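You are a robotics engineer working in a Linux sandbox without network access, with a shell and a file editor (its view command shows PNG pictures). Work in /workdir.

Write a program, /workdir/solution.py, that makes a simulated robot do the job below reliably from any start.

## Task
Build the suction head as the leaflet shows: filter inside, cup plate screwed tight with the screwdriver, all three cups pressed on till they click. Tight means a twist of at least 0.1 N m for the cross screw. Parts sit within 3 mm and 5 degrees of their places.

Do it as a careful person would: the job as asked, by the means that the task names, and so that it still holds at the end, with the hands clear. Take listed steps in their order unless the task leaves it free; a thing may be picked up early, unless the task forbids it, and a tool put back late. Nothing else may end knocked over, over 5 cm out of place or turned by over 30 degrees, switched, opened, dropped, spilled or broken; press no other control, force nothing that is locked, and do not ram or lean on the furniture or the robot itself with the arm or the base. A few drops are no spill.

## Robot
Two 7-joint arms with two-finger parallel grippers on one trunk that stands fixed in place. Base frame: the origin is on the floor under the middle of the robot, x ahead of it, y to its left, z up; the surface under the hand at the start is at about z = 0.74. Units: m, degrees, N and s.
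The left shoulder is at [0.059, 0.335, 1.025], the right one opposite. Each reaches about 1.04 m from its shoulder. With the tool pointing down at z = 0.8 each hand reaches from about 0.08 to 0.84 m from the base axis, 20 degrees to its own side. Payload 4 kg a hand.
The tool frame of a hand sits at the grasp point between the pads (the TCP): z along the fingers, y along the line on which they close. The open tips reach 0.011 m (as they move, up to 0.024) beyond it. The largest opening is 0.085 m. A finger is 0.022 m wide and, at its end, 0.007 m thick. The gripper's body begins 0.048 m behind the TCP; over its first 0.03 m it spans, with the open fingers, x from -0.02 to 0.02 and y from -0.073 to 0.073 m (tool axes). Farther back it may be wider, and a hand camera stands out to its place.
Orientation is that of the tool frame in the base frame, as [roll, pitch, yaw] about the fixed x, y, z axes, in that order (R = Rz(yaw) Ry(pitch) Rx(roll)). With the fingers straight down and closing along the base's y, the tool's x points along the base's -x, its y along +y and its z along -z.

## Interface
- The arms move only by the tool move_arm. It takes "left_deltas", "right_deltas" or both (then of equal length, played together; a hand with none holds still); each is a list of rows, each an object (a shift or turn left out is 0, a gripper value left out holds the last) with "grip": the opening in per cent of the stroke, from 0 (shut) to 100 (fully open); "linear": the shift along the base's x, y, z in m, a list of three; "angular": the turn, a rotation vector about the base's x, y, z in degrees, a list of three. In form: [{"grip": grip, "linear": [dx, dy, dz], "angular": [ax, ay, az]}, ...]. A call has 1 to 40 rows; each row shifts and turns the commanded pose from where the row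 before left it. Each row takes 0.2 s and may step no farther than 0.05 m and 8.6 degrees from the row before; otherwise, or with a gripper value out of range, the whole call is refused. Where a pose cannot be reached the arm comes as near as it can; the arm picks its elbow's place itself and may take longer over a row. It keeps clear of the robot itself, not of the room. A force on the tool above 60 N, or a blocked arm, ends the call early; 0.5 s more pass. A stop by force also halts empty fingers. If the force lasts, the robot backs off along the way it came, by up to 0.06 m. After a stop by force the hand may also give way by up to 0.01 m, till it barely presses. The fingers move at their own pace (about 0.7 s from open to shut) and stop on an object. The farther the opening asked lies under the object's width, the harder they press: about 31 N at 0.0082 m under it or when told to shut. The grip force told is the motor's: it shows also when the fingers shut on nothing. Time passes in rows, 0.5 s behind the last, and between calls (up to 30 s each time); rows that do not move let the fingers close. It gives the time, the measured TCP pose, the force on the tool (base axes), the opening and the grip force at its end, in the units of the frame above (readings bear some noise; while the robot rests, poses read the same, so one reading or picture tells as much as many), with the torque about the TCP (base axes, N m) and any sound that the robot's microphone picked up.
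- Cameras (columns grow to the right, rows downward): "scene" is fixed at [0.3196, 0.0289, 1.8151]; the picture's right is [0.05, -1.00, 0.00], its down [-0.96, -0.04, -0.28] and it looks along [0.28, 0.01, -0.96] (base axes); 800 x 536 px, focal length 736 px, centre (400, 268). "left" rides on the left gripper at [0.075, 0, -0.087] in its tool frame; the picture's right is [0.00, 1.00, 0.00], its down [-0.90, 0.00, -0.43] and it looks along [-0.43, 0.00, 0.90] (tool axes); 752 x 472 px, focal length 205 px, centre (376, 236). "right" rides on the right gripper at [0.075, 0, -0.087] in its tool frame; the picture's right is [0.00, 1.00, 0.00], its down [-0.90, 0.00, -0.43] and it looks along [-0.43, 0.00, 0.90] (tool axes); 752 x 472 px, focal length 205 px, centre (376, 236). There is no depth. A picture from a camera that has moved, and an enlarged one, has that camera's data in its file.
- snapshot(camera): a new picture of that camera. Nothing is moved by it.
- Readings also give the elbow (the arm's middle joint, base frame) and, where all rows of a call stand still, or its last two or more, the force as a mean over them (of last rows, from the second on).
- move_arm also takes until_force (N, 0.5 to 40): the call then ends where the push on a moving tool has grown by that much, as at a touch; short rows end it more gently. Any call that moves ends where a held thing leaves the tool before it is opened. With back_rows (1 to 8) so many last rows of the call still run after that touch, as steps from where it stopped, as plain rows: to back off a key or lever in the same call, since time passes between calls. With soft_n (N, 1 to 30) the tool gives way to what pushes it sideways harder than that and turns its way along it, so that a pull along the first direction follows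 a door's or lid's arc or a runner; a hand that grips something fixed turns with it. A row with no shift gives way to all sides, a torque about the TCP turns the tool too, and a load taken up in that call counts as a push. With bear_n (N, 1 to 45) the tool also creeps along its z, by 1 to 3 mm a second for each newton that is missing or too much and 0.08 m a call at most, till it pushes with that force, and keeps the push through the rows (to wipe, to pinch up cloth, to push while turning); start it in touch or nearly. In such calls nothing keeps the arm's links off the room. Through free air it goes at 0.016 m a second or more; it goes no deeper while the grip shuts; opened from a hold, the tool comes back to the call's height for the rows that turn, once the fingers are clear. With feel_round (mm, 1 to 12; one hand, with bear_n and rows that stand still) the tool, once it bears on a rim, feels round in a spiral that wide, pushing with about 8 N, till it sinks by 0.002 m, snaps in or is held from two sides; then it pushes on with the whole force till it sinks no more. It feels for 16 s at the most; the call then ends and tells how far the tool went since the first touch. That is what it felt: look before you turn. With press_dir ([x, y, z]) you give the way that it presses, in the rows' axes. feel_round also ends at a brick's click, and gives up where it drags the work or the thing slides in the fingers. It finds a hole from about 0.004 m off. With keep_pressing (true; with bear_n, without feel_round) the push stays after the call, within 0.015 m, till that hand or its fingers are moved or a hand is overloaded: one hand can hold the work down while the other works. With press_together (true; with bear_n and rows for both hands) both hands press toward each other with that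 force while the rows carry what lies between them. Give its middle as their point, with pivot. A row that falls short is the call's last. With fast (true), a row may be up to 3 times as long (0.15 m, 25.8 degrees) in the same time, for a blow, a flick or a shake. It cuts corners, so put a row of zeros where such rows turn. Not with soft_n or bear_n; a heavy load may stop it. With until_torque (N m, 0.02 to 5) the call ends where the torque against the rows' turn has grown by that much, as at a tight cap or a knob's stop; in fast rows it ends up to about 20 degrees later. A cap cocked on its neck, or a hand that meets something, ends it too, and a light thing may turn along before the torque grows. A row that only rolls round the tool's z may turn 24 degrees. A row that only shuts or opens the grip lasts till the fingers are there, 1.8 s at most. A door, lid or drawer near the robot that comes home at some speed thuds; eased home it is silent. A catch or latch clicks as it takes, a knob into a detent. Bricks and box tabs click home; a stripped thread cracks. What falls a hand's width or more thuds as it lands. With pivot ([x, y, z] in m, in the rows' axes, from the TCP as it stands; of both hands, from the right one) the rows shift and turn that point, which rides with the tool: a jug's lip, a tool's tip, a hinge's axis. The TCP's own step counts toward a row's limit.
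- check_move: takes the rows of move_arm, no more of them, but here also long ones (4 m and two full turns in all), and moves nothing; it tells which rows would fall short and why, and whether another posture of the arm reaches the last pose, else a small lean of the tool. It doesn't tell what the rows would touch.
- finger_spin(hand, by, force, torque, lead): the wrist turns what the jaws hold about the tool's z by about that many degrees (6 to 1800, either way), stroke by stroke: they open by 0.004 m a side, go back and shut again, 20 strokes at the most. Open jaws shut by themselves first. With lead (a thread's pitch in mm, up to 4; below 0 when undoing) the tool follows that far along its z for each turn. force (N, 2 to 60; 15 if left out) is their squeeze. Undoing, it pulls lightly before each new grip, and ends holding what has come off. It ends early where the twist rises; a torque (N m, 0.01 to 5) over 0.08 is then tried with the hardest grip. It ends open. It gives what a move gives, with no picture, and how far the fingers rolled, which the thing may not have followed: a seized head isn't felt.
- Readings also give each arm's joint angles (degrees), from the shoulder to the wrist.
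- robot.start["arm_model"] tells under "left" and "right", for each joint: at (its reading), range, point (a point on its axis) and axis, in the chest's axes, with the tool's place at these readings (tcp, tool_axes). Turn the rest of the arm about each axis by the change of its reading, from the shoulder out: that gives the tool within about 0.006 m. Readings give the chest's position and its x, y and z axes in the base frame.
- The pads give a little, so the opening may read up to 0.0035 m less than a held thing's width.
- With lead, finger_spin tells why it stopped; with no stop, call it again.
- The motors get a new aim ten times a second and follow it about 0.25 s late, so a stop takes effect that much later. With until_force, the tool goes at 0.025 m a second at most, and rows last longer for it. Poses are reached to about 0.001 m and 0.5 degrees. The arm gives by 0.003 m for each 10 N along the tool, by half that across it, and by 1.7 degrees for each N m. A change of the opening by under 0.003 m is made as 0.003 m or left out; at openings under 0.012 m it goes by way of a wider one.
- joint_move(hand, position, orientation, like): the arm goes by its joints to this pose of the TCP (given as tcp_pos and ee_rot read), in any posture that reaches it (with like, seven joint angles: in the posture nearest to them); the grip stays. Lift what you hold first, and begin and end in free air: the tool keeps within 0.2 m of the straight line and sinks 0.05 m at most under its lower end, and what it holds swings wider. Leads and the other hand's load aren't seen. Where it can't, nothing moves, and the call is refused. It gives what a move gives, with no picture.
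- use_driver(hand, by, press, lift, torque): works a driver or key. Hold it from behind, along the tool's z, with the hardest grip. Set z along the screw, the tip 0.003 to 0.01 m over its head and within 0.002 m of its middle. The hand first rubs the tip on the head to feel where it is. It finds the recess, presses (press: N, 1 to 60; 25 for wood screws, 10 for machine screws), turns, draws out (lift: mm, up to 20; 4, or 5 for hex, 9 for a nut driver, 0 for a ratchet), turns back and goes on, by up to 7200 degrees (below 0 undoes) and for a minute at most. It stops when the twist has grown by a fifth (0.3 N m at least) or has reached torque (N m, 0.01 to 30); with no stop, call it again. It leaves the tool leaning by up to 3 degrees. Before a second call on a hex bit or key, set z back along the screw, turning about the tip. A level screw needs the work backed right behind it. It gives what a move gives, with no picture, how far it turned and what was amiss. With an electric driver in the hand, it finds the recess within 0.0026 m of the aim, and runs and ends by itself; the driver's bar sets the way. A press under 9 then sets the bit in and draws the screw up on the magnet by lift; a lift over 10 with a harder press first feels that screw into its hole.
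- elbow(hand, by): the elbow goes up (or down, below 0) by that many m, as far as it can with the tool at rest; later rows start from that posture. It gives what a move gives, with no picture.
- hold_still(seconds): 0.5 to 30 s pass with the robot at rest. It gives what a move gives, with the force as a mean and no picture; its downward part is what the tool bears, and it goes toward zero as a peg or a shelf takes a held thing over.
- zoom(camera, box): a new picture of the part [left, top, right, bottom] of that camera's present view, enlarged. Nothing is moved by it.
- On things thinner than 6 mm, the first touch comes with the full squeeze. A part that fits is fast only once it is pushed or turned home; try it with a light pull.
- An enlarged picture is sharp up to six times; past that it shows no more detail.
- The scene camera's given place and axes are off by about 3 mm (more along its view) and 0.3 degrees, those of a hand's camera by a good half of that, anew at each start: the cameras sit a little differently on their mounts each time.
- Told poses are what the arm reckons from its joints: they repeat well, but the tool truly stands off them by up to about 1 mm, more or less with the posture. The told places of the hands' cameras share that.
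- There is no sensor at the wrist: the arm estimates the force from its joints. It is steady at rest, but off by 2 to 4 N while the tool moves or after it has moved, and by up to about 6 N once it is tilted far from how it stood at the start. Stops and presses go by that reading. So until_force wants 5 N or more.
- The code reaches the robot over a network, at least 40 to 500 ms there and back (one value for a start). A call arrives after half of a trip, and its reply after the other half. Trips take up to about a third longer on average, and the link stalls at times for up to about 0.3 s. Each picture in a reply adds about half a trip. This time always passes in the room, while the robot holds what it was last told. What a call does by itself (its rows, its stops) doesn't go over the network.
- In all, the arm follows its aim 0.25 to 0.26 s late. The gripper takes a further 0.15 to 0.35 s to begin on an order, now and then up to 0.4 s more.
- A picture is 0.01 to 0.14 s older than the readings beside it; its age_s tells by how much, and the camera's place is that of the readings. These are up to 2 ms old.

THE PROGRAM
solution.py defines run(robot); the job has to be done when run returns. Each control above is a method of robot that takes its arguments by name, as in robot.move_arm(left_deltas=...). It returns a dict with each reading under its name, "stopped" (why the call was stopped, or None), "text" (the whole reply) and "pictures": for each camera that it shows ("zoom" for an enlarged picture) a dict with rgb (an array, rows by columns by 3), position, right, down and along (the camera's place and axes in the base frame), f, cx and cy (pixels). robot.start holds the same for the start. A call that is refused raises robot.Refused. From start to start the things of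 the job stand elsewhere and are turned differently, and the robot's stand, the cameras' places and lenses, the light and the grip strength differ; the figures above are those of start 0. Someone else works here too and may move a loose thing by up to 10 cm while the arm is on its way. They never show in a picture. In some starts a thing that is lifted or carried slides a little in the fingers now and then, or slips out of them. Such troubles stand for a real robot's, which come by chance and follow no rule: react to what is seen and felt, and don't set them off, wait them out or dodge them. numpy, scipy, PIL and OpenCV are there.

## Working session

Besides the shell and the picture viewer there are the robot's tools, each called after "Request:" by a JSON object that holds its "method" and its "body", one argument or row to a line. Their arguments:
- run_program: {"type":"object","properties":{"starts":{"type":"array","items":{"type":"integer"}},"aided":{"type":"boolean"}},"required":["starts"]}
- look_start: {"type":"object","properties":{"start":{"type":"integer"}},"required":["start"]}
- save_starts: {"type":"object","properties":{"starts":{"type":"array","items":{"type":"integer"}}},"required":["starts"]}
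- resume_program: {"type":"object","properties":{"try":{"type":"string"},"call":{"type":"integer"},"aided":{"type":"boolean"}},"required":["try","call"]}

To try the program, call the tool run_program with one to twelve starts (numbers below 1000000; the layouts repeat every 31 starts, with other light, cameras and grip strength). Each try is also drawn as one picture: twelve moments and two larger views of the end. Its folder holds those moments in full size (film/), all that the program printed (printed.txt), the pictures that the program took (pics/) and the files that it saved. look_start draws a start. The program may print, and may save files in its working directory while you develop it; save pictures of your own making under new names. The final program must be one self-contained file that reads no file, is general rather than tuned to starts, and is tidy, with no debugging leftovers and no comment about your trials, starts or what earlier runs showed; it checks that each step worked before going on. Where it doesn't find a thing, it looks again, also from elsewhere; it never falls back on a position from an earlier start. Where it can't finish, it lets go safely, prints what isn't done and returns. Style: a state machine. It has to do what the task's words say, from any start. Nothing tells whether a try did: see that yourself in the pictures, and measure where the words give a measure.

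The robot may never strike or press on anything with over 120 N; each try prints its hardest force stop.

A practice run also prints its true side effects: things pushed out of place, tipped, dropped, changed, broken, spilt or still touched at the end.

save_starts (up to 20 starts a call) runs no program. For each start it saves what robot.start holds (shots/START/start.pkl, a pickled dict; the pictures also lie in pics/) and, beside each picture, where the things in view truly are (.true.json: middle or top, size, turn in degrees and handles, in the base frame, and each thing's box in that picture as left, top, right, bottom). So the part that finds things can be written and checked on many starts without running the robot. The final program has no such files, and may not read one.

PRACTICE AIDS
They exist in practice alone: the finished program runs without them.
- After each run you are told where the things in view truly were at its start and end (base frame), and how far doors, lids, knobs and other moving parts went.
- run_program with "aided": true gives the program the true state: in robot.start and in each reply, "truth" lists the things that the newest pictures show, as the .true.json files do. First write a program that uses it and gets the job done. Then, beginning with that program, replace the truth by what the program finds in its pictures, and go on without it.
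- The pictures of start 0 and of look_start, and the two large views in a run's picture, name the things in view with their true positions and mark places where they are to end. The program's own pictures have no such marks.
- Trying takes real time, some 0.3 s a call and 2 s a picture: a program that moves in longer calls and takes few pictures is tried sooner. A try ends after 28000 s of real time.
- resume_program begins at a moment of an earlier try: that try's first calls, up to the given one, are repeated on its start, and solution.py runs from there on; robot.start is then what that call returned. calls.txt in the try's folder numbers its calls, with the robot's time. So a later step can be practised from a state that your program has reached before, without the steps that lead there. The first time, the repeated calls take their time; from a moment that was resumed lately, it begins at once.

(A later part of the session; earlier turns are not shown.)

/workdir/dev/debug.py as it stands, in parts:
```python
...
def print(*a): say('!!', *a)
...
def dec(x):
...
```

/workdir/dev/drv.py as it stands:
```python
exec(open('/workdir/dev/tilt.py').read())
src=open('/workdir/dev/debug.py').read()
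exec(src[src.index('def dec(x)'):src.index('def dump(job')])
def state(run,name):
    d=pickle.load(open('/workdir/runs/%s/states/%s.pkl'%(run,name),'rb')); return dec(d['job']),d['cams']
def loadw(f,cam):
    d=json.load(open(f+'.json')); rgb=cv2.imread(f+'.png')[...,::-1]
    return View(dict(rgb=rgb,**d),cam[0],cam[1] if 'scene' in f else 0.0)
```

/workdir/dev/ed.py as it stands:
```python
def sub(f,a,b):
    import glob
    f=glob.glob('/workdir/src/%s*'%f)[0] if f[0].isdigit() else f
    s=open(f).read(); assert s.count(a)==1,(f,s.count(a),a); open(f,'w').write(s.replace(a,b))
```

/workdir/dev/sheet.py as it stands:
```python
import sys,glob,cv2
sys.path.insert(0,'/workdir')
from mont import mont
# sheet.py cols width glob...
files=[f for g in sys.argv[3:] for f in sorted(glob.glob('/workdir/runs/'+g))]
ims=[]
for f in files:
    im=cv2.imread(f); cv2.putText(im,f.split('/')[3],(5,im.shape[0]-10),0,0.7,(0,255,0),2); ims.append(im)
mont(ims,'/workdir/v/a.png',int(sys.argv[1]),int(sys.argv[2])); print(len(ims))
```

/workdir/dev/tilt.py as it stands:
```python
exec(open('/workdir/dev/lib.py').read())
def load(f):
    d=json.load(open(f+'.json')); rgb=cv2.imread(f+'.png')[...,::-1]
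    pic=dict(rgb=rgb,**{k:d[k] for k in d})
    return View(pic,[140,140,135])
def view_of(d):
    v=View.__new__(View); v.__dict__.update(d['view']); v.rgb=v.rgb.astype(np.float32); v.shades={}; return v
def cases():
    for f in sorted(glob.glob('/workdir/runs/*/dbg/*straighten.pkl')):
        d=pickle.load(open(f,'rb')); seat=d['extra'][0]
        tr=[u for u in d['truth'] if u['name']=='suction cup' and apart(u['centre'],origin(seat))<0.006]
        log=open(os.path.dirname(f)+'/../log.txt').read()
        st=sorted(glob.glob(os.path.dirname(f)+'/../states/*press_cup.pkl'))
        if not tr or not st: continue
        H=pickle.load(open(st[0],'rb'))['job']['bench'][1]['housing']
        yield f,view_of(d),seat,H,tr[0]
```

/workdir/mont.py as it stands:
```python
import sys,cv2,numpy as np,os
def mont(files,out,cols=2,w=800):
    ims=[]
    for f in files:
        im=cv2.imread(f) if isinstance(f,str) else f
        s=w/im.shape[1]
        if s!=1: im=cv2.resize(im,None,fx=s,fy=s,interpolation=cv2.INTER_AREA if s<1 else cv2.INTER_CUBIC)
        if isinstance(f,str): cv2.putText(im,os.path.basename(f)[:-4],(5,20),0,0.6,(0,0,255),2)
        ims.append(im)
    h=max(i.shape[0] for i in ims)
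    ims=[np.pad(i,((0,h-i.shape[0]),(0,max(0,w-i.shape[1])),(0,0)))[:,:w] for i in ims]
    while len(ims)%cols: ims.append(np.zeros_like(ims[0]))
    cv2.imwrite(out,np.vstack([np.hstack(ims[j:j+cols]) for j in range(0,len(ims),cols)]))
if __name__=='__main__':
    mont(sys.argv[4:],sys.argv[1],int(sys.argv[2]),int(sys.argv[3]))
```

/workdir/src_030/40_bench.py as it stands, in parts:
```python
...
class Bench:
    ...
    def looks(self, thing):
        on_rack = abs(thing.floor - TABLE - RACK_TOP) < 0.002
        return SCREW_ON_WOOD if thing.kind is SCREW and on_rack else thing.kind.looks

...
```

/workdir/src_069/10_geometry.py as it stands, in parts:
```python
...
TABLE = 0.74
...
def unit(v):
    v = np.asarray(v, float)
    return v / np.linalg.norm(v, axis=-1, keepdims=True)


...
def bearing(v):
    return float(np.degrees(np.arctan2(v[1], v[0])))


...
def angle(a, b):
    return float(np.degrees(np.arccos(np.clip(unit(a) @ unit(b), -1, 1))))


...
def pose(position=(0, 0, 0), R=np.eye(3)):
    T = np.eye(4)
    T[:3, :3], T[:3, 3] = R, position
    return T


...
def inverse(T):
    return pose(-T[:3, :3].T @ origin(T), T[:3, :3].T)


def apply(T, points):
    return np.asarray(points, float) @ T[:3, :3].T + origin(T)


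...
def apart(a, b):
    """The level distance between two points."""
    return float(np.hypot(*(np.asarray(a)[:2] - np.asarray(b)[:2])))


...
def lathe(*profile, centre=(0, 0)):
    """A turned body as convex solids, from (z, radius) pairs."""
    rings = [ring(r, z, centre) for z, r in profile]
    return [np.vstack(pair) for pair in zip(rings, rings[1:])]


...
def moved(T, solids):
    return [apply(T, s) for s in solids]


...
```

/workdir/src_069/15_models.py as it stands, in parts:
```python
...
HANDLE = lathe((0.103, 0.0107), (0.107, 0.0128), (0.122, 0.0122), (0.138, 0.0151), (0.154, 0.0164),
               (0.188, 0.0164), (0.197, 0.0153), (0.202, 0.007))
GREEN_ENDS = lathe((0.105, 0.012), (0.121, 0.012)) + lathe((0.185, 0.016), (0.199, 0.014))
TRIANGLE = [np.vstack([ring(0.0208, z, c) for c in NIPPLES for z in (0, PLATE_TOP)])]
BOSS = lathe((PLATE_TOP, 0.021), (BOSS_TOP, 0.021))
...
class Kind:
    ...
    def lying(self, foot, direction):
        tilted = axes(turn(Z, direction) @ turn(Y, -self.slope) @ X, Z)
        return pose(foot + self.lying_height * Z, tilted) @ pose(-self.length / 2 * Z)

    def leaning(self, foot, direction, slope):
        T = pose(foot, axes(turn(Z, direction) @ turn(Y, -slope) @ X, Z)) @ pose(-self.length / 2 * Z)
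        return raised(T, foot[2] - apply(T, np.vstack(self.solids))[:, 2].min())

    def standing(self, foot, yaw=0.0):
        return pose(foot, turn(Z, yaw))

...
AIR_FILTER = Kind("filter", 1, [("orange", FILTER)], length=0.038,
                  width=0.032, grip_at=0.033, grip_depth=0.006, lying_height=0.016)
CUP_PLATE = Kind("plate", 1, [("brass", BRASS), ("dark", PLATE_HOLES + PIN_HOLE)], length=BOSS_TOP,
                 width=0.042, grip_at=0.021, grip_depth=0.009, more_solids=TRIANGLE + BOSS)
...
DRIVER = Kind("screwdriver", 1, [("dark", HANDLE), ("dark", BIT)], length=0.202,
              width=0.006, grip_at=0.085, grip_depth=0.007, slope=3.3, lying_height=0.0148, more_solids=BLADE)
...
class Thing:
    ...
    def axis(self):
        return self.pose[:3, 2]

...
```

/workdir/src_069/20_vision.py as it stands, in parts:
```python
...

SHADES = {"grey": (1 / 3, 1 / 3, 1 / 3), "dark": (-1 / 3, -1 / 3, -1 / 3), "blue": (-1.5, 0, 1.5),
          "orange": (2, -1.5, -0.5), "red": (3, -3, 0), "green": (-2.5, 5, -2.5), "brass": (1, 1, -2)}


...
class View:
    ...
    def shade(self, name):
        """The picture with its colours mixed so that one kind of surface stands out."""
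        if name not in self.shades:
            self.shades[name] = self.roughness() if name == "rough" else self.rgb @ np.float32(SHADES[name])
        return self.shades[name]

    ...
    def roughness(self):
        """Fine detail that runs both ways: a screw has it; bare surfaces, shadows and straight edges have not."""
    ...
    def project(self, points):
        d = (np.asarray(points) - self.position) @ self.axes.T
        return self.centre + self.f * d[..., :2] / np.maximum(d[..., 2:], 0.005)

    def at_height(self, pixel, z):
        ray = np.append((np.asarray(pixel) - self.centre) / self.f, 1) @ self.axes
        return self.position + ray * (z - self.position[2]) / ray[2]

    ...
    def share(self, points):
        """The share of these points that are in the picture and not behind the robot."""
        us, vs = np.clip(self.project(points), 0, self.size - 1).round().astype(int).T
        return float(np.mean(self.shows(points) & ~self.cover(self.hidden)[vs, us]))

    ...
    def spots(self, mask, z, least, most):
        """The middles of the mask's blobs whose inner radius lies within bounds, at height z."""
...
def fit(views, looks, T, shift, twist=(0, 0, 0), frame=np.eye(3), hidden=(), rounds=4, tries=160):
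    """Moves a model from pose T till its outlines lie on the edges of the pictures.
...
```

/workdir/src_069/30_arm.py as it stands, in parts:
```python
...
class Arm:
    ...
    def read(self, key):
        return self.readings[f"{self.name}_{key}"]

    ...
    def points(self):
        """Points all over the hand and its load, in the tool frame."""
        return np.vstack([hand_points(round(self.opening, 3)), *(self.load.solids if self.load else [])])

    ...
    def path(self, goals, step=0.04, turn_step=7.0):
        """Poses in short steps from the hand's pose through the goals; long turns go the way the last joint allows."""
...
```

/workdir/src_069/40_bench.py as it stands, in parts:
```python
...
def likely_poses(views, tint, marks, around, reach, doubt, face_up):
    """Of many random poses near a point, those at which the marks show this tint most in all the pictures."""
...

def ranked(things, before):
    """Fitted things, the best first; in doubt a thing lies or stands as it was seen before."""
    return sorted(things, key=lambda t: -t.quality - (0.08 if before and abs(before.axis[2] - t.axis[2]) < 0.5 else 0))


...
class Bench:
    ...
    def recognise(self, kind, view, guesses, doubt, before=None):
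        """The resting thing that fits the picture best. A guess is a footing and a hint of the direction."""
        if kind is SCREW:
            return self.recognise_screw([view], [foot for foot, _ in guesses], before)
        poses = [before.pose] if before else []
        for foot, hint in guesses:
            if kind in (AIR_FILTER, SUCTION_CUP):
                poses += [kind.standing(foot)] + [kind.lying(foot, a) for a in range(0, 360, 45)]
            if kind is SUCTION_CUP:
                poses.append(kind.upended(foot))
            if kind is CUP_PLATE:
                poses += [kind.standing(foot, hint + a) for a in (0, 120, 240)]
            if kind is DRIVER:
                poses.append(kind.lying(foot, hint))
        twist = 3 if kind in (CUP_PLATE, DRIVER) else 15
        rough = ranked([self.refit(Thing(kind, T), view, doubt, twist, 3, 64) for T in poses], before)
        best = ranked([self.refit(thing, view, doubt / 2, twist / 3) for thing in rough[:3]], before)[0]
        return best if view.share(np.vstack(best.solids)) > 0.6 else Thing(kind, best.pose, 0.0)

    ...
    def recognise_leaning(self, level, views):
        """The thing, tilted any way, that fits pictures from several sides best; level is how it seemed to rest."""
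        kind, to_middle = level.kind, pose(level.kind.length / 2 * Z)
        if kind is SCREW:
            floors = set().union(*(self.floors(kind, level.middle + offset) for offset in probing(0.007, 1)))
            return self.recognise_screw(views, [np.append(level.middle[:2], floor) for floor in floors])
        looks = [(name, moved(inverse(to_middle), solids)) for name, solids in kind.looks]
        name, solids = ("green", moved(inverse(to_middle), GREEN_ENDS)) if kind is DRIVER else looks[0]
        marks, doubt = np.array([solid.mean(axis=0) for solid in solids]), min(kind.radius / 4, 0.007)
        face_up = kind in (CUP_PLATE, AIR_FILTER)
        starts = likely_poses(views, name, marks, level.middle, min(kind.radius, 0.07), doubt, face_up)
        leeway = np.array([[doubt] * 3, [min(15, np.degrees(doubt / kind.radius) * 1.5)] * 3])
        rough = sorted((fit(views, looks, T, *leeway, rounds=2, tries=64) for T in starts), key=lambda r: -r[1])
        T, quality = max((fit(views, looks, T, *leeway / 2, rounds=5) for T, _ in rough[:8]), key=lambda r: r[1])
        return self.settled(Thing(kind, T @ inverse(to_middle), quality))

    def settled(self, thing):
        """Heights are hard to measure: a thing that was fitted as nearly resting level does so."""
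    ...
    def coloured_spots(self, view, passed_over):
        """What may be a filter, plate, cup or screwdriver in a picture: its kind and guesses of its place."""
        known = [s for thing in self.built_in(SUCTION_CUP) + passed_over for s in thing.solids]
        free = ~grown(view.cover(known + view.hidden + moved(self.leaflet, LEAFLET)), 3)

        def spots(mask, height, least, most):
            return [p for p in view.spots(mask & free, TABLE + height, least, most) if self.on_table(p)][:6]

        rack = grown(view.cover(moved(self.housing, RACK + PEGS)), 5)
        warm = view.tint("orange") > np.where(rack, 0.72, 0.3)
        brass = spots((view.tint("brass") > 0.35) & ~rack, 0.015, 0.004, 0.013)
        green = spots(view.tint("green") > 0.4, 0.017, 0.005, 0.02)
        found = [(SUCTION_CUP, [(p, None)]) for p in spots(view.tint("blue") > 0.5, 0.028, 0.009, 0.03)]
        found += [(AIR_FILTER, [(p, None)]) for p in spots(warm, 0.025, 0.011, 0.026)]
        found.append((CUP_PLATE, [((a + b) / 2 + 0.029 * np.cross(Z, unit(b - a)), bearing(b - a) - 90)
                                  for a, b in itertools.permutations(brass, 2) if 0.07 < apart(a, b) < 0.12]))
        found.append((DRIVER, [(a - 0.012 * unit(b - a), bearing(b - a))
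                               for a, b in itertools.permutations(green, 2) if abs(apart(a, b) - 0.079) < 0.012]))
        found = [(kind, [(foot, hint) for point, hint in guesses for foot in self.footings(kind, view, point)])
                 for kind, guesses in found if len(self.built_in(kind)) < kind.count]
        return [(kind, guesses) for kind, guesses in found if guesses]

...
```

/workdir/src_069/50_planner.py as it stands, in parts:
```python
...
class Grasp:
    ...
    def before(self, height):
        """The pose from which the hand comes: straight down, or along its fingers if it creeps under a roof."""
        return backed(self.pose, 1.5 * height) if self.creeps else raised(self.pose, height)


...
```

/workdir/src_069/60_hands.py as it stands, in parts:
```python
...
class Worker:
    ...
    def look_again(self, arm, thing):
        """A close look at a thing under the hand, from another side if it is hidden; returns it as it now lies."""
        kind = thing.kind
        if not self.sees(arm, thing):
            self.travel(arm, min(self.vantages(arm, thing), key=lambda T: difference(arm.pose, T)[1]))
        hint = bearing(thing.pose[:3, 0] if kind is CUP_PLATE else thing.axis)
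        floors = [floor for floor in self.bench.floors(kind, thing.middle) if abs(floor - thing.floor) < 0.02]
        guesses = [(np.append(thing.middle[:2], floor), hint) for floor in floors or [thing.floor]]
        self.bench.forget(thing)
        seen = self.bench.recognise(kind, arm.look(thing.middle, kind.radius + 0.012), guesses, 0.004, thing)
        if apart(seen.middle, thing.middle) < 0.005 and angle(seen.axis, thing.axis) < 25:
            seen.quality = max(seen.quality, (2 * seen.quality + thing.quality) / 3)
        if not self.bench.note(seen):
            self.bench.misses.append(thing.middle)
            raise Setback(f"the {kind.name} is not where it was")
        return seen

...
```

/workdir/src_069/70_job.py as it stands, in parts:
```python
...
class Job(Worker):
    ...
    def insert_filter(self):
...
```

View /workdir/v/a.png

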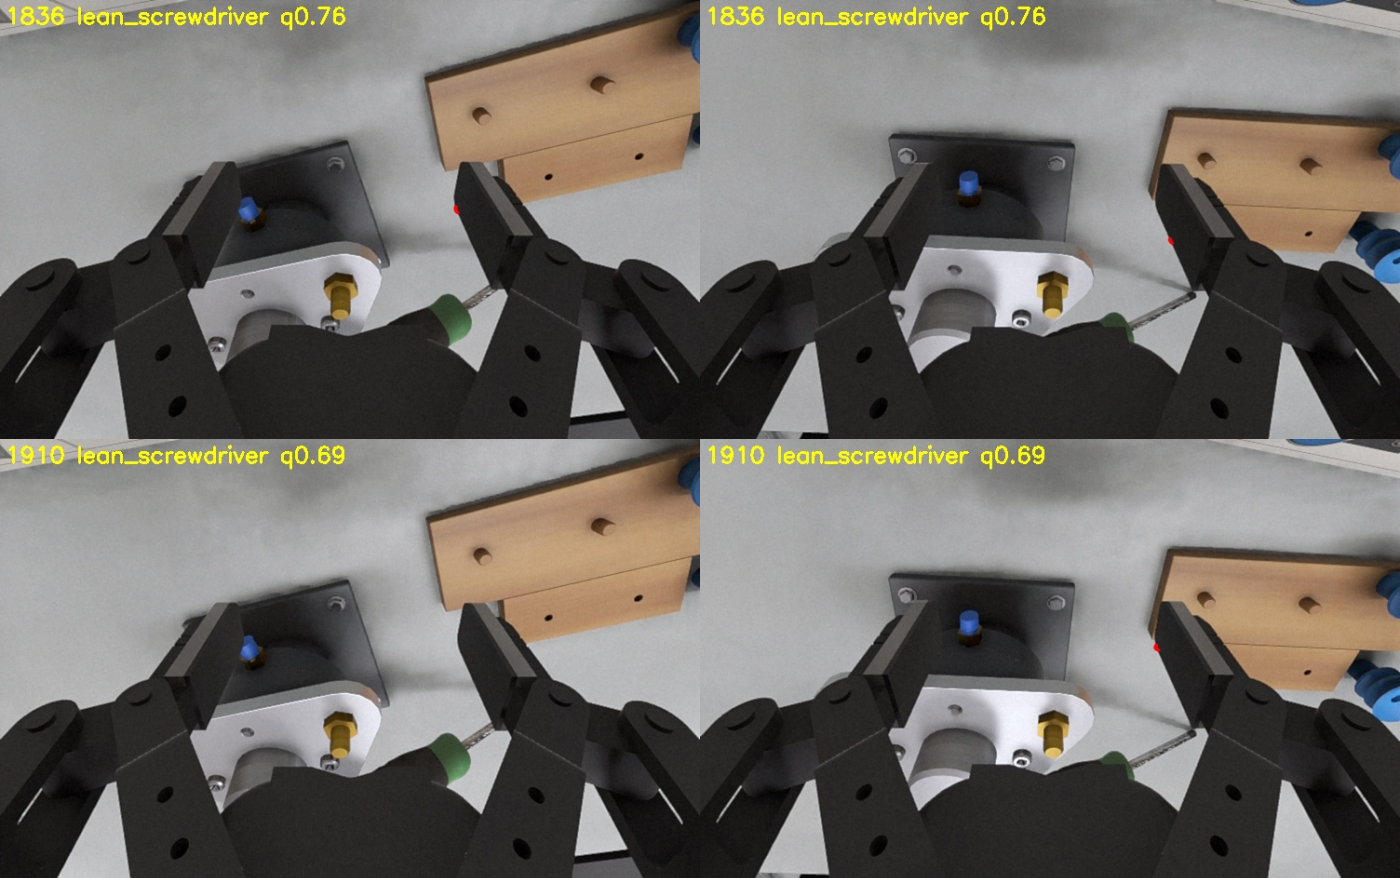

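```bash
cd /workdir; export OMP_NUM_THREADS=1 OPENBLAS_NUM_THREADS=1; cat > /tmp/e.py <<'EOF'
exec(open('/workdir/dev/ed.py').read())
sub('20', '''SHADES = {"grey": (1 / 3, 1 / 3, 1 / 3), "dark": (-1 / 3, -1 / 3, -1 / 3), "blue": (-1.5, 0, 1.5),
          "orange": (2, -1.5, -0.5), "red": (3, -3, 0), "green": (-2.5, 5, -2.5), "brass": (1, 1, -2)}
''', '''# Mixes of red, green and blue; of two mixes the lesser counts.
SHADES = {"grey": [(1 / 3, 1 / 3, 1 / 3)], "dark": [(-1 / 3, -1 / 3, -1 / 3)], "blue": [(-1.5, 0, 1.5)],
          "orange": [(2, -1.5, -0.5)], "red": [(3, -3, 0)], "green": [(-5, 5, 0), (0, 5, -5)], "brass": [(1, 1, -2)]}
''')
sub('20', '''            self.shades[name] = self.roughness() if name == "rough" else self.rgb @ np.float32(SHADES[name])
''', '''            mixes = [self.roughness()] if name == "rough" else [self.rgb @ mix for mix in np.float32(SHADES[name])]
            self.shades[name] = np.minimum.reduce(mixes)
''')
sub('15', '''GREEN_ENDS = lathe((0.105, 0.012), (0.121, 0.012)) + lathe((0.185, 0.016), (0.199, 0.014))
''', '''GREEN_ENDS = np.outer([0.113, 0.192], Z)
''')
sub('40', '''def ranked(things, before):
    """Fitted things, the best first; in doubt a thing lies or stands as it was seen before."""
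    return sorted(things, key=lambda t: -t.quality - (0.08 if before and abs(before.axis[2] - t.axis[2]) < 0.5 else 0))
''', '''def is_propped(direction):
    return abs(angle(direction, Z) - 90) > 10


def driver_guesses(view, collar, end):
    """The middles and directions of a screwdriver, level or propped up, with its green ends seen at these points."""
    for slope in (0, *range(-45, -10, 6), *range(15, 76, 6)):
        heights = apply(DRIVER.leaning(TABLE * Z, 0, slope), GREEN_ENDS)[:, 2]
        a, b = (view.at_height(view.project(point), z) for point, z in zip((collar, end), heights))
        if abs(np.linalg.norm(b - a) - 0.079) < (0.008 if slope else 0.012) and is_propped(b - a) == bool(slope):
            yield a - 0.012 * unit(b - a), b - a


def ranked(things, before):
    """Fitted things, the best first; in doubt a thing rests level, and lies or stands as it was seen before."""
    def merit(thing):
        as_before = before is not None and abs(before.axis[2] - thing.axis[2]) < 0.5
        return thing.quality + 0.08 * as_before - 0.1 * (thing.kind is DRIVER and is_propped(thing.axis))

    return sorted(things, key=merit, reverse=True)
''')
sub('40', '''                poses += [kind.standing(foot, hint + a) for a in (0, 120, 240)]
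            if kind is DRIVER:
                poses.append(kind.lying(foot, hint))
''', '''                poses += [kind.standing(foot, bearing(hint) + a) for a in (0, 120, 240)]
            if kind is DRIVER:
                propped = kind.leaning(foot, bearing(hint), 90 - angle(hint, Z))
                poses.append(propped if is_propped(hint) else kind.lying(foot, bearing(hint)))
''')
sub('40', '''        name, solids = ("green", moved(inverse(to_middle), GREEN_ENDS)) if kind is DRIVER else looks[0]
        marks, doubt = np.array([solid.mean(axis=0) for solid in solids]), min(kind.radius / 4, 0.007)
        face_up = kind in (CUP_PLATE, AIR_FILTER)
        starts = likely_poses(views, name, marks, level.middle, min(kind.radius, 0.07), doubt, face_up)
        leeway = np.array([[doubt] * 3, [min(15, np.degrees(doubt / kind.radius) * 1.5)] * 3])
        rough = sorted((fit(views, looks, T, *leeway, rounds=2, tries=64) for T in starts), key=lambda r: -r[1])
        T, quality = max((fit(views, looks, T, *leeway / 2, rounds=5) for T, _ in rough[:8]), key=lambda r: r[1])
        return self.settled(Thing(kind, T @ inverse(to_middle), quality))
''', '''        tint, marks = looks[0][0], np.array([solid.mean(axis=0) for solid in looks[0][1]])
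        if kind is DRIVER:
            tint, marks = "green", apply(inverse(to_middle), GREEN_ENDS)
        doubt, face_up = min(kind.radius / 4, 0.007), kind in (CUP_PLATE, AIR_FILTER)
        leeway = np.array([[doubt] * 3, [min(15, np.degrees(doubt / kind.radius) * 1.5)] * 3])

        def fitted(T, scale, **effort):
            T, quality = fit(views, looks, T, *scale * leeway, **effort)
            return T, quality * min(1.0, 2.5 * np.mean([view.share(apply(T, marks)) for view in views]))

        starts = likely_poses(views, tint, marks, level.middle, min(kind.radius, 0.07), doubt, face_up)
        rough = sorted((fitted(T, 1, rounds=2, tries=64) for T in starts), key=lambda result: -result[1])
        T, quality = max((fitted(T, 0.5, rounds=5) for T, _ in rough[:8]), key=lambda result: result[1])
        return self.settled(Thing(kind, T @ inverse(to_middle), quality))
''')
sub('40', '''0.029 * np.cross(Z, unit(b - a)), bearing(b - a) - 90)''', '''0.029 * np.cross(Z, unit(b - a)), np.cross(b - a, Z))''')
sub('40', '''        found.append((DRIVER, [(a - 0.012 * unit(b - a), bearing(b - a))
                               for a, b in itertools.permutations(green, 2) if abs(apart(a, b) - 0.079) < 0.012]))
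''', '''        found.append((DRIVER, [g for ends in itertools.permutations(green, 2) for g in driver_guesses(view, *ends)]))
''')
sub('60', '''hint = bearing(thing.pose[:3, 0] if kind is CUP_PLATE else thing.axis)''', '''hint = thing.pose[:3, 0] if kind is CUP_PLATE else thing.axis''')
EOF
python3 /tmp/e.py; grep -n "def angle" -A4 src/10_geometry.py; grep -n "def bearing" -A3 src/10_geometry.py; grep -n "def apart" -A4 src/10_geometry.py; grep -n GREEN_ENDS src/* dev/*.py
cat > dev/drv_test.py <<'EOF'
exec(open('/workdir/dev/drv.py').read())
import re
def scene_before(run, view):
    # the last whole scene picture before the zoom picture that equals this view
    files=sorted(glob.glob('/workdir/runs/%s/pics/*.json'%run),key=lambda f:int(os.path.basename(f).split('_')[0]))
    last=None
    for f in files:
        if f.endswith('_scene.json'): last=f
        elif f.endswith('_zoom.json'):
            d=json.load(open(f))
            if abs(d['f']-view.f)<0.05 and abs(d['cx']-0.5-view.centre[0])<0.05 and abs(d['cy']-0.5-view.centre[1])<0.05: return last[:-5]
for f in sorted(glob.glob('/workdir/runs/%s/dbg/*scene_screwdriver.pkl'%sys.argv[1])):
    run=f.split('/')[3]; d=pickle.load(open(f,'rb')); view=view_of(d); b=dec(d['extra'][1])
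    cams=pickle.load(open(sorted(glob.glob('/workdir/runs/%s/states/*insert_filter.pkl'%run))[0],'rb'))['cams']
    s=scene_before(run,view)
    if not s: print(run,'no scene'); continue
    whole=loadw(s,cams[0]); t0=time.time()
    gs=[g for k,g in b.coloured_spots(whole,[]) if k is DRIVER]
    if not gs: print(run,os.path.basename(f),'NO GUESS',d['tag']); continue
    t=b.recognise(DRIVER,view,gs[0],0.007); old=d['items'][0][0].mean(0); new=moved(t.pose,HANDLE)[0].mean(0)
    print(run,os.path.basename(f)[:3],len(d['extra'][0]),'->',len(gs[0]),d['tag'][-5:],'q%.2f tilt %.0f'%(t.quality,angle(t.axis,Z)),((new-old)*1000).round(1),'%.1fs'%(time.time()-t0))
EOF
python3 dev/drv_test.py '069*' 2>&1 | cut -c1-160
```

```text
56:def angle(a, b):
57-    return float(np.degrees(np.arccos(np.clip(unit(a) @ unit(b), -1, 1))))
58-
59-
60-def swing(a, b):
48:def bearing(v):
49-    return float(np.degrees(np.arctan2(v[1], v[0])))
50-
51-
104:def apart(a, b):
105-    """The level distance between two points."""
106-    return float(np.hypot(*(np.asarray(a)[:2] - np.asarray(b)[:2])))
107-
108-
src/15_models.py:23:GREEN_ENDS = np.outer([0.113, 0.192], Z)
src/40_bench.py:121:        heights = apply(DRIVER.leaning(TABLE * Z, 0, slope), GREEN_ENDS)[:, 2]
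src/40_bench.py:300:            tint, marks = "green", apply(inverse(to_middle), GREEN_ENDS)
069_start228 011 2 -> 12 q0.59 q0.59 tilt 87 [ 0. -0.  0.] 0.7s
069_start228 096 2 -> 12 q0.59 q0.59 tilt 87 [-0.  0.  0.] 0.8s
069_start232 011 2 -> 15 q0.63 q0.63 tilt 87 [-0. -0.  0.] 0.8s
069_start232 084 2 -> 14 q0.63 q0.63 tilt 87 [ 0. -0.  0.] 0.8s
069_start52 011_scene_screwdriver.pkl NO GUESS scene_screwdriver q0.00
069_start52 020_scene_screwdriver.pkl NO GUESS scene_screwdriver q0.00
069_start52 023_scene_screwdriver.pkl NO GUESS scene_screwdriver q0.00
069_start52 027_scene_screwdriver.pkl NO GUESS scene_screwdriver q0.00
069_start52 028_scene_screwdriver.pkl NO GUESS scene_screwdriver q0.00
069_start52 034_scene_screwdriver.pkl NO GUESS scene_screwdriver q0.00
069_start52 040_scene_screwdriver.pkl NO GUESS scene_screwdriver q0.00
069_start52 091 2 -> 22 q0.00 q0.00 tilt 87 [-0.2 -0.1  0. ] 0.7s
069_start52 093 2 -> 22 q0.00 q0.00 tilt 105 [-2.2  1.7 23.6] 0.7s
069_start52 096 2 -> 22 q0.00 q0.00 tilt 87 [0.5 0.3 0. ] 0.7s
069_start52 104 2 -> 22 q0.00 q0.00 tilt 87 [0. 0. 0.] 0.7s
069_start52 110 2 -> 22 q0.00 q0.00 tilt 87 [-0. -0.  0.] 0.7s
069_start53 011 2 -> 13 q0.54 q0.54 tilt 87 [0. 0. 0.] 0.9s
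069_start53 046 2 -> 10 q0.55 q0.55 tilt 87 [0. 0. 0.] 0.7s
069_start53 099 2 -> 11 q0.55 q0.55 tilt 87 [-0.  0.  0.] 0.7s
069_start54 011 2 -> 14 q0.46 q0.46 tilt 87 [0. 0. 0.] 0.8s
069_start54 197 2 -> 6 q0.44 q0.44 tilt 87 [ 0. -0. -0.] 0.5s
069_start54 202 2 -> 13 q0.50 q0.50 tilt 87 [-0. -0. -0.] 0.7s
069_start55 011 2 -> 16 q0.64 q0.64 tilt 87 [ 0. -0.  0.] 0.8s
069_start55 102 5 -> 17 q0.62 q0.62 tilt 87 [0. 0. 0.] 0.8s
069_start55 107 2 -> 15 q0.63 q0.63 tilt 87 [-0.  0.  0.] 0.9s
069_start55 109 2 -> 16 q0.63 q0.63 tilt 87 [0. 0. 0.] 0.9s
069_start56 011 2 -> 14 q0.58 q0.58 tilt 87 [-0.  0.  0.] 0.9s
069_start56 108 2 -> 13 q0.58 q0.58 tilt 87 [0. 0. 0.] 0.8s
069_start57 011 2 -> 16 q0.64 q0.64 tilt 87 [ 0. -0.  0.] 0.9s
069_start57 117 2 -> 16 q0.64 q0.64 tilt 87 [-0. -0.  0.] 1.0s
069_start58 011 2 -> 5 q0.56 q0.56 tilt 87 [0. 0. 0.] 0.6s
069_start58 120 3 -> 21 q0.10 q0.28 tilt 64 [   7.8 -125.5  -51.2] 1.0s
069_start58 166 3 -> 21 q0.09 q0.29 tilt 64 [   7.5 -125.4  -51.2] 1.1s
069_start59 011 2 -> 12 q0.61 q0.61 tilt 87 [ 0. -0.  0.] 0.8s
069_start59 098 2 -> 12 q0.60 q0.60 tilt 87 [0. 0. 0.] 0.8s
069_start60 011 4 -> 15 q0.61 q0.61 tilt 87 [-0.  0.  0.] 0.9s
069_start60 100 2 -> 17 q0.63 q0.63 tilt 87 [ 0. -0.  0.] 1.0s
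069_start61 011 2 -> 14 q0.58 q0.58 tilt 87 [ 0. -0.  0.] 0.8s
069_start61 102 2 -> 12 q0.58 q0.58 tilt 87 [-0.  0.  0.] 0.8s
```

```bash
cd /workdir; export OMP_NUM_THREADS=1 OPENBLAS_NUM_THREADS=1; grep -n "screwdriver" runs/069_start52/log.txt | cut -c1-170 | head -30; python3 dev/sheet.py 3 600 '069_start52/dbg/011*.jpg' '069_start52/dbg/091*.jpg' '069_start52/pics/043_scene.png'
```

```text
15:[57 64s]   see(scene) screwdriver q0.00 at [ 0.4292 -0.0803  0.7548] tilt 87
18:[71 94s]   see(hand) screwdriver q0.36 at [ 0.438  -0.0769  0.7548] tilt 87 | off [ 9.   4.1 -0.2] tilt 0 yaw -63.0
34:[142 236s]   see(scene) screwdriver q0.00 at [ 0.4289 -0.0804  0.7548] tilt 87
41:[177 306s]   see(scene) screwdriver q0.00 at [ 0.4289 -0.0806  0.7548] tilt 87
49:[212 368s]   see(scene) screwdriver q0.00 at [ 0.4289 -0.0806  0.7548] tilt 87
51:[214 368s]   see(scene) screwdriver q0.00 at [ 0.4292 -0.0804  0.7548] tilt 87
63:[261 442s]   see(scene) screwdriver q0.00 at [ 0.4288 -0.0806  0.7548] tilt 87
74:[307 519s]   see(scene) screwdriver q0.00 at [ 0.4289 -0.0806  0.7548] tilt 87
86:[359 608s]   see(hand) screwdriver q0.45 at [ 0.4306 -0.0819  0.7548] tilt 87 | off [ 1.6 -0.9 -0.2] tilt 0 yaw -63.0
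87:[359 608s]  grasp screwdriver right [ 0.4377 -0.0962  0.7708] yaw -64 lean 0@-180 open 0.022 cost -1.3
179:[728 1527s]   see(scene) screwdriver q0.00 at [ 0.4307 -0.0805  0.7548] tilt 87
180:[751 1572s]   see(hand) screwdriver q0.47 at [ 0.4314 -0.0793  0.7548] tilt 87 | off [ 0.4  1.7 -0.2] tilt 0 yaw -63.0
182:[755 1577s]   see(scene) screwdriver q0.00 at [ 0.4307 -0.0805  0.7548] tilt 87
187:[768 1597s]   see(scene) screwdriver q0.00 at [ 0.4305 -0.0805  0.7548] tilt 87
200:[834 1724s]   see(scene) screwdriver q0.00 at [ 0.4305 -0.0806  0.7548] tilt 87
213:[885 1808s]   see(scene) screwdriver q0.00 at [ 0.4305 -0.0805  0.7548] tilt 87
2
```

View /workdir/v/a.png

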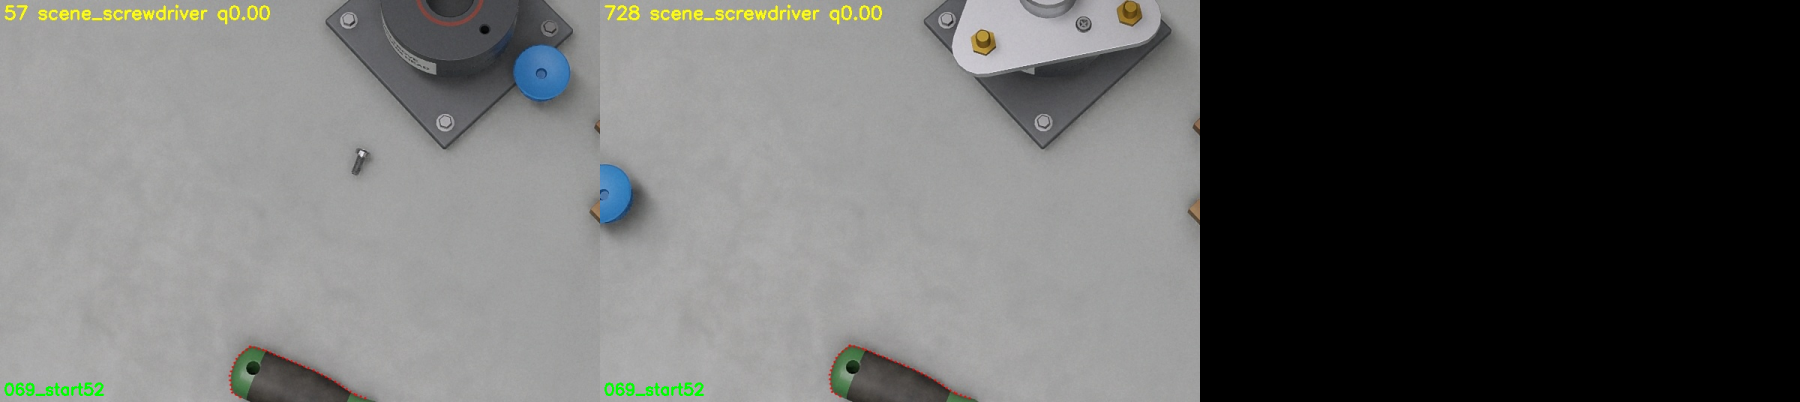

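```bash
cd /workdir; export OMP_NUM_THREADS=1 OPENBLAS_NUM_THREADS=1; cat > dev/drv_test2.py <<'EOF'
exec(open('/workdir/dev/drv.py').read())
def whole_before(run, view):
    files=sorted(glob.glob('/workdir/runs/%s/pics/*.json'%run),key=lambda f:int(os.path.basename(f).split('_')[0]))
    last=None
    for f in files:
        if not f.endswith('_zoom.json'): last=f
        else:
            d=json.load(open(f))
            if abs(d['f']-view.f)<0.05 and abs(d['cx']-0.5-view.centre[0])<0.05 and abs(d['cy']-0.5-view.centre[1])<0.05:
                if np.linalg.norm(np.array(json.load(open(last))['position'])-d['position'])<0.002: return last[:-5]
for f in sorted(glob.glob('/workdir/runs/%s/dbg/*hand_screwdriver.pkl'%sys.argv[1])):
    run=f.split('/')[3]; d=pickle.load(open(f,'rb')); view=view_of(d)
    if not d['extra'] or d['extra'][2] is not None: continue
    b=dec(d['extra'][1])
    cams=pickle.load(open(sorted(glob.glob('/workdir/runs/%s/states/*.pkl'%run))[0],'rb'))['cams']
    s=whole_before(run,view)
    if not s: print(run,'no whole'); continue
    whole=loadw(s,cams[1 if 'left' in s else 2]); whole.position=view.position; whole.hidden=view.hidden; t0=time.time()
    gs=[g for k,g in b.coloured_spots(whole,[]) if k is DRIVER]
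    tr=[u for u in d['truth'] if 'driver' in u['name']]
    if not gs: print(run,os.path.basename(f),'NO GUESS',d['tag'],os.path.basename(s)); continue
    t=b.recognise(DRIVER,view,gs[0],0.007); t2=b.recognise(DRIVER,whole,gs[0],0.007)
    print(run,os.path.basename(f)[:3],len(d['extra'][0]),'->',len(gs[0]),d['tag'][-5:],*['| q%.2f tilt %.0f %s'%(t.quality,angle(t.axis,Z),((t.middle-tr[0]['centre'])*1000).round(0) if tr else '') for t in (t,t2)],'%.1fs'%(time.time()-t0))
EOF
python3 dev/drv_test2.py '06[5-9]*' 2>&1 | cut -c1-170
```

```text
069_start52 014 2 -> 11 q0.36 | q0.32 tilt 134 [53. 49. 63.] | q0.39 tilt 134 [54. 49. 63.] 1.4s
069_start52 092 2 -> 22 q0.47 | q0.47 tilt 87 [ 0.  2. -0.] | q0.48 tilt 87 [ 0.  2. -0.] 2.2s
069_start58 102 3 -> 6 q0.23 | q0.25 tilt 44 [-10.  27.  20.] | q0.34 tilt 58 [ 12. -16.   1.] 1.0s
069_start58 103 4 -> 8 q0.18 | q0.43 tilt 59 [-4.  0. -0.] | q0.53 tilt 59 [-3.  1. -0.] 1.2s
069_start58 107 4 -> 8 q0.18 | q0.44 tilt 59 [-4.  0.  0.] | q0.53 tilt 59 [-4.  1.  0.] 1.2s
069_start58 111 4 -> 8 q0.18 | q0.45 tilt 59 [-4.  0.  0.] | q0.51 tilt 59 [-3.  1.  0.] 1.4s
069_start58 115 3 -> 6 q0.23 | q0.26 tilt 60 [ 19. -14.  -2.] | q0.33 tilt 59 [ 12. -16.   0.] 1.1s
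069_start58 116 4 -> 8 q0.24 | q0.43 tilt 58 [-4.  0.  1.] | q0.53 tilt 58 [-4.  1.  1.] 1.2s
069_start58 124 3 -> 5 q0.23 | q0.26 tilt 45 [-9. 25. 19.] | q0.33 tilt 58 [10. -7.  1.] 1.0s
069_start58 125 4 -> 8 q0.18 | q0.45 tilt 59 [-4.  0.  0.] | q0.53 tilt 59 [-3.  1.  0.] 1.3s
069_start58 129 4 -> 8 q0.18 | q0.43 tilt 59 [-4.  0.  0.] | q0.53 tilt 59 [-3.  1.  0.] 1.3s
069_start58 133 3 -> 6 q0.22 | q0.26 tilt 45 [-10.  27.  20.] | q0.35 tilt 58 [17. -7.  1.] 1.2s
069_start58 134 4 -> 8 q0.18 | q0.44 tilt 59 [-3.  1. -0.] | q0.53 tilt 59 [-3.  1. -0.] 1.2s
069_start58 138 4 -> 8 q0.18 | q0.44 tilt 58 [-4. -0.  1.] | q0.51 tilt 58 [-4.  1.  1.] 1.2s
069_start58 142 4 -> 8 q0.19 | q0.42 tilt 59 [-4. -0.  1.] | q0.53 tilt 59 [-4.  0.  1.] 1.2s
069_start58 146 4 -> 8 q0.18 | q0.42 tilt 59 [-4. -0.  0.] | q0.53 tilt 59 [-3.  1.  0.] 1.2s
069_start58 150 4 -> 8 q0.22 | q0.47 tilt 59 [-4.  0. -0.] | q0.53 tilt 59 [-3.  1. -0.] 1.2s
069_start58 155 4 -> 8 q0.18 | q0.41 tilt 58 [-5. -0.  1.] | q0.53 tilt 58 [-4.  0.  1.] 1.2s
069_start58 159 3 -> 5 q0.24 | q0.26 tilt 46 [-9. 24. 18.] | q0.34 tilt 58 [10. -7.  2.] 1.0s
069_start58 163 3 -> 6 q0.23 | q0.26 tilt 45 [-10.  27.  20.] | q0.35 tilt 60 [ 11. -25.  -2.] 1.0s
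069_start58 170 4 -> 8 q0.19 | q0.44 tilt 59 [-4.  1.  0.] | q0.52 tilt 59 [-3.  1.  0.] 1.1s
069_start58 174 4 -> 8 q0.22 | q0.43 tilt 58 [-4.  1.  1.] | q0.52 tilt 58 [-4.  2.  1.] 1.3s
069_start58 178 4 -> 8 q0.19 | q0.43 tilt 59 [-4.  1.  0.] | q0.53 tilt 59 [-4.  2.  0.] 1.2s
069_start58 182 4 -> 8 q0.18 | q0.42 tilt 59 [-4.  1.  0.] | q0.52 tilt 59 [-4.  1.  0.] 1.3s
069_start58 186 4 -> 8 q0.18 | q0.45 tilt 59 [-4.  1. -0.] | q0.53 tilt 59 [-4.  1. -0.] 1.2s
069_start58 190 4 -> 8 q0.24 | q0.42 tilt 59 [-4.  1.  0.] | q0.55 tilt 59 [-4.  1.  0.] 1.2s
069_start58 195 4 -> 8 q0.18 | q0.43 tilt 59 [-4.  1.  0.] | q0.53 tilt 59 [-4.  2.  0.] 1.3s
```

```bash
cd /workdir; export OMP_NUM_THREADS=1 OPENBLAS_NUM_THREADS=1; cat > /tmp/a.py <<'EOF'
src=open('/workdir/dev/drv_test2.py').read(); exec(src[:src.index('for f in sorted(glob.glob(\'/workdir/runs/%s/dbg')])
f='/workdir/runs/069_start52/dbg/014_hand_screwdriver.pkl'; run='069_start52'
d=pickle.load(open(f,'rb')); view=view_of(d); b=dec(d['extra'][1])
cams=pickle.load(open(sorted(glob.glob('/workdir/runs/%s/states/*.pkl'%run))[0],'rb'))['cams']
s=whole_before(run,view); whole=loadw(s,cams[1 if 'left' in s else 2]); whole.position=view.position; whole.hidden=view.hidden
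print(s, d['extra'][0], whole.spots(whole.tint('green')>0.4,TABLE+0.017,0.005,0.02))
gs=[g for k,g in b.coloured_spots(whole,[]) if k is DRIVER][0]
for g in gs:
    t=b.recognise(DRIVER,view,[g],0.007); print(g[0],round(angle(g[1],Z)),'q%.2f'%t.quality,t.middle)
mont([cv2.imread(s+'.png'),cv2.cvtColor(((whole.tint('green')>0.4)*255).astype(np.uint8),8),cv2.imread(f[:-3]+'jpg')],'/workdir/v/a.png',3,600)
EOF
python3 /tmp/a.py | cut -c1-400
```

```text
/workdir/runs/069_start52/pics/084_right [(array([ 0.4391, -0.0765,  0.74  ]), 118.94718698362394), (array([0.3836, 0.0239, 0.74  ]), -61.05281301637608)] [array([ 0.4335, -0.0661,  0.757 ]), array([0.3766, 0.0156, 0.757 ]), array([0.386 , 0.0144, 0.757 ])]
[ 0.5078 -0.0826  0.74  ] 46 q0.14 [ 0.5027 -0.0785  0.811 ]
[ 0.5076 -0.0825  0.74  ] 47 q0.13 [ 0.5041 -0.0783  0.8094]
[ 0.4694 -0.0168  0.74  ] 136 q0.23 [ 0.4745 -0.0204  0.8195]
[ 0.4592 -0.0116  0.74  ] 134 q0.24 [ 0.467  -0.0124  0.8173]
[0.4049 0.0123 0.74  ] 106 q0.15 [0.4049 0.009  0.7812]
[ 0.4541 -0.0193  0.74  ] 122 q0.27 [ 0.4616 -0.0299  0.8041]
[ 0.4246 -0.006   0.74  ] 63 q0.31 [ 0.4207 -0.0142  0.7871]
[ 0.4766 -0.0179  0.74  ] 134 q0.32 [ 0.4824 -0.0321  0.8177]
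[ 0.4669 -0.0128  0.74  ] 132 q0.24 [ 0.4689 -0.0137  0.8157]
[ 0.4512 -0.0148  0.74  ] 117 q0.18 [ 0.4524 -0.0256  0.7966]
[ 0.4488 -0.014   0.74  ] 59 q0.20 [ 0.451  -0.0234  0.7932]
```

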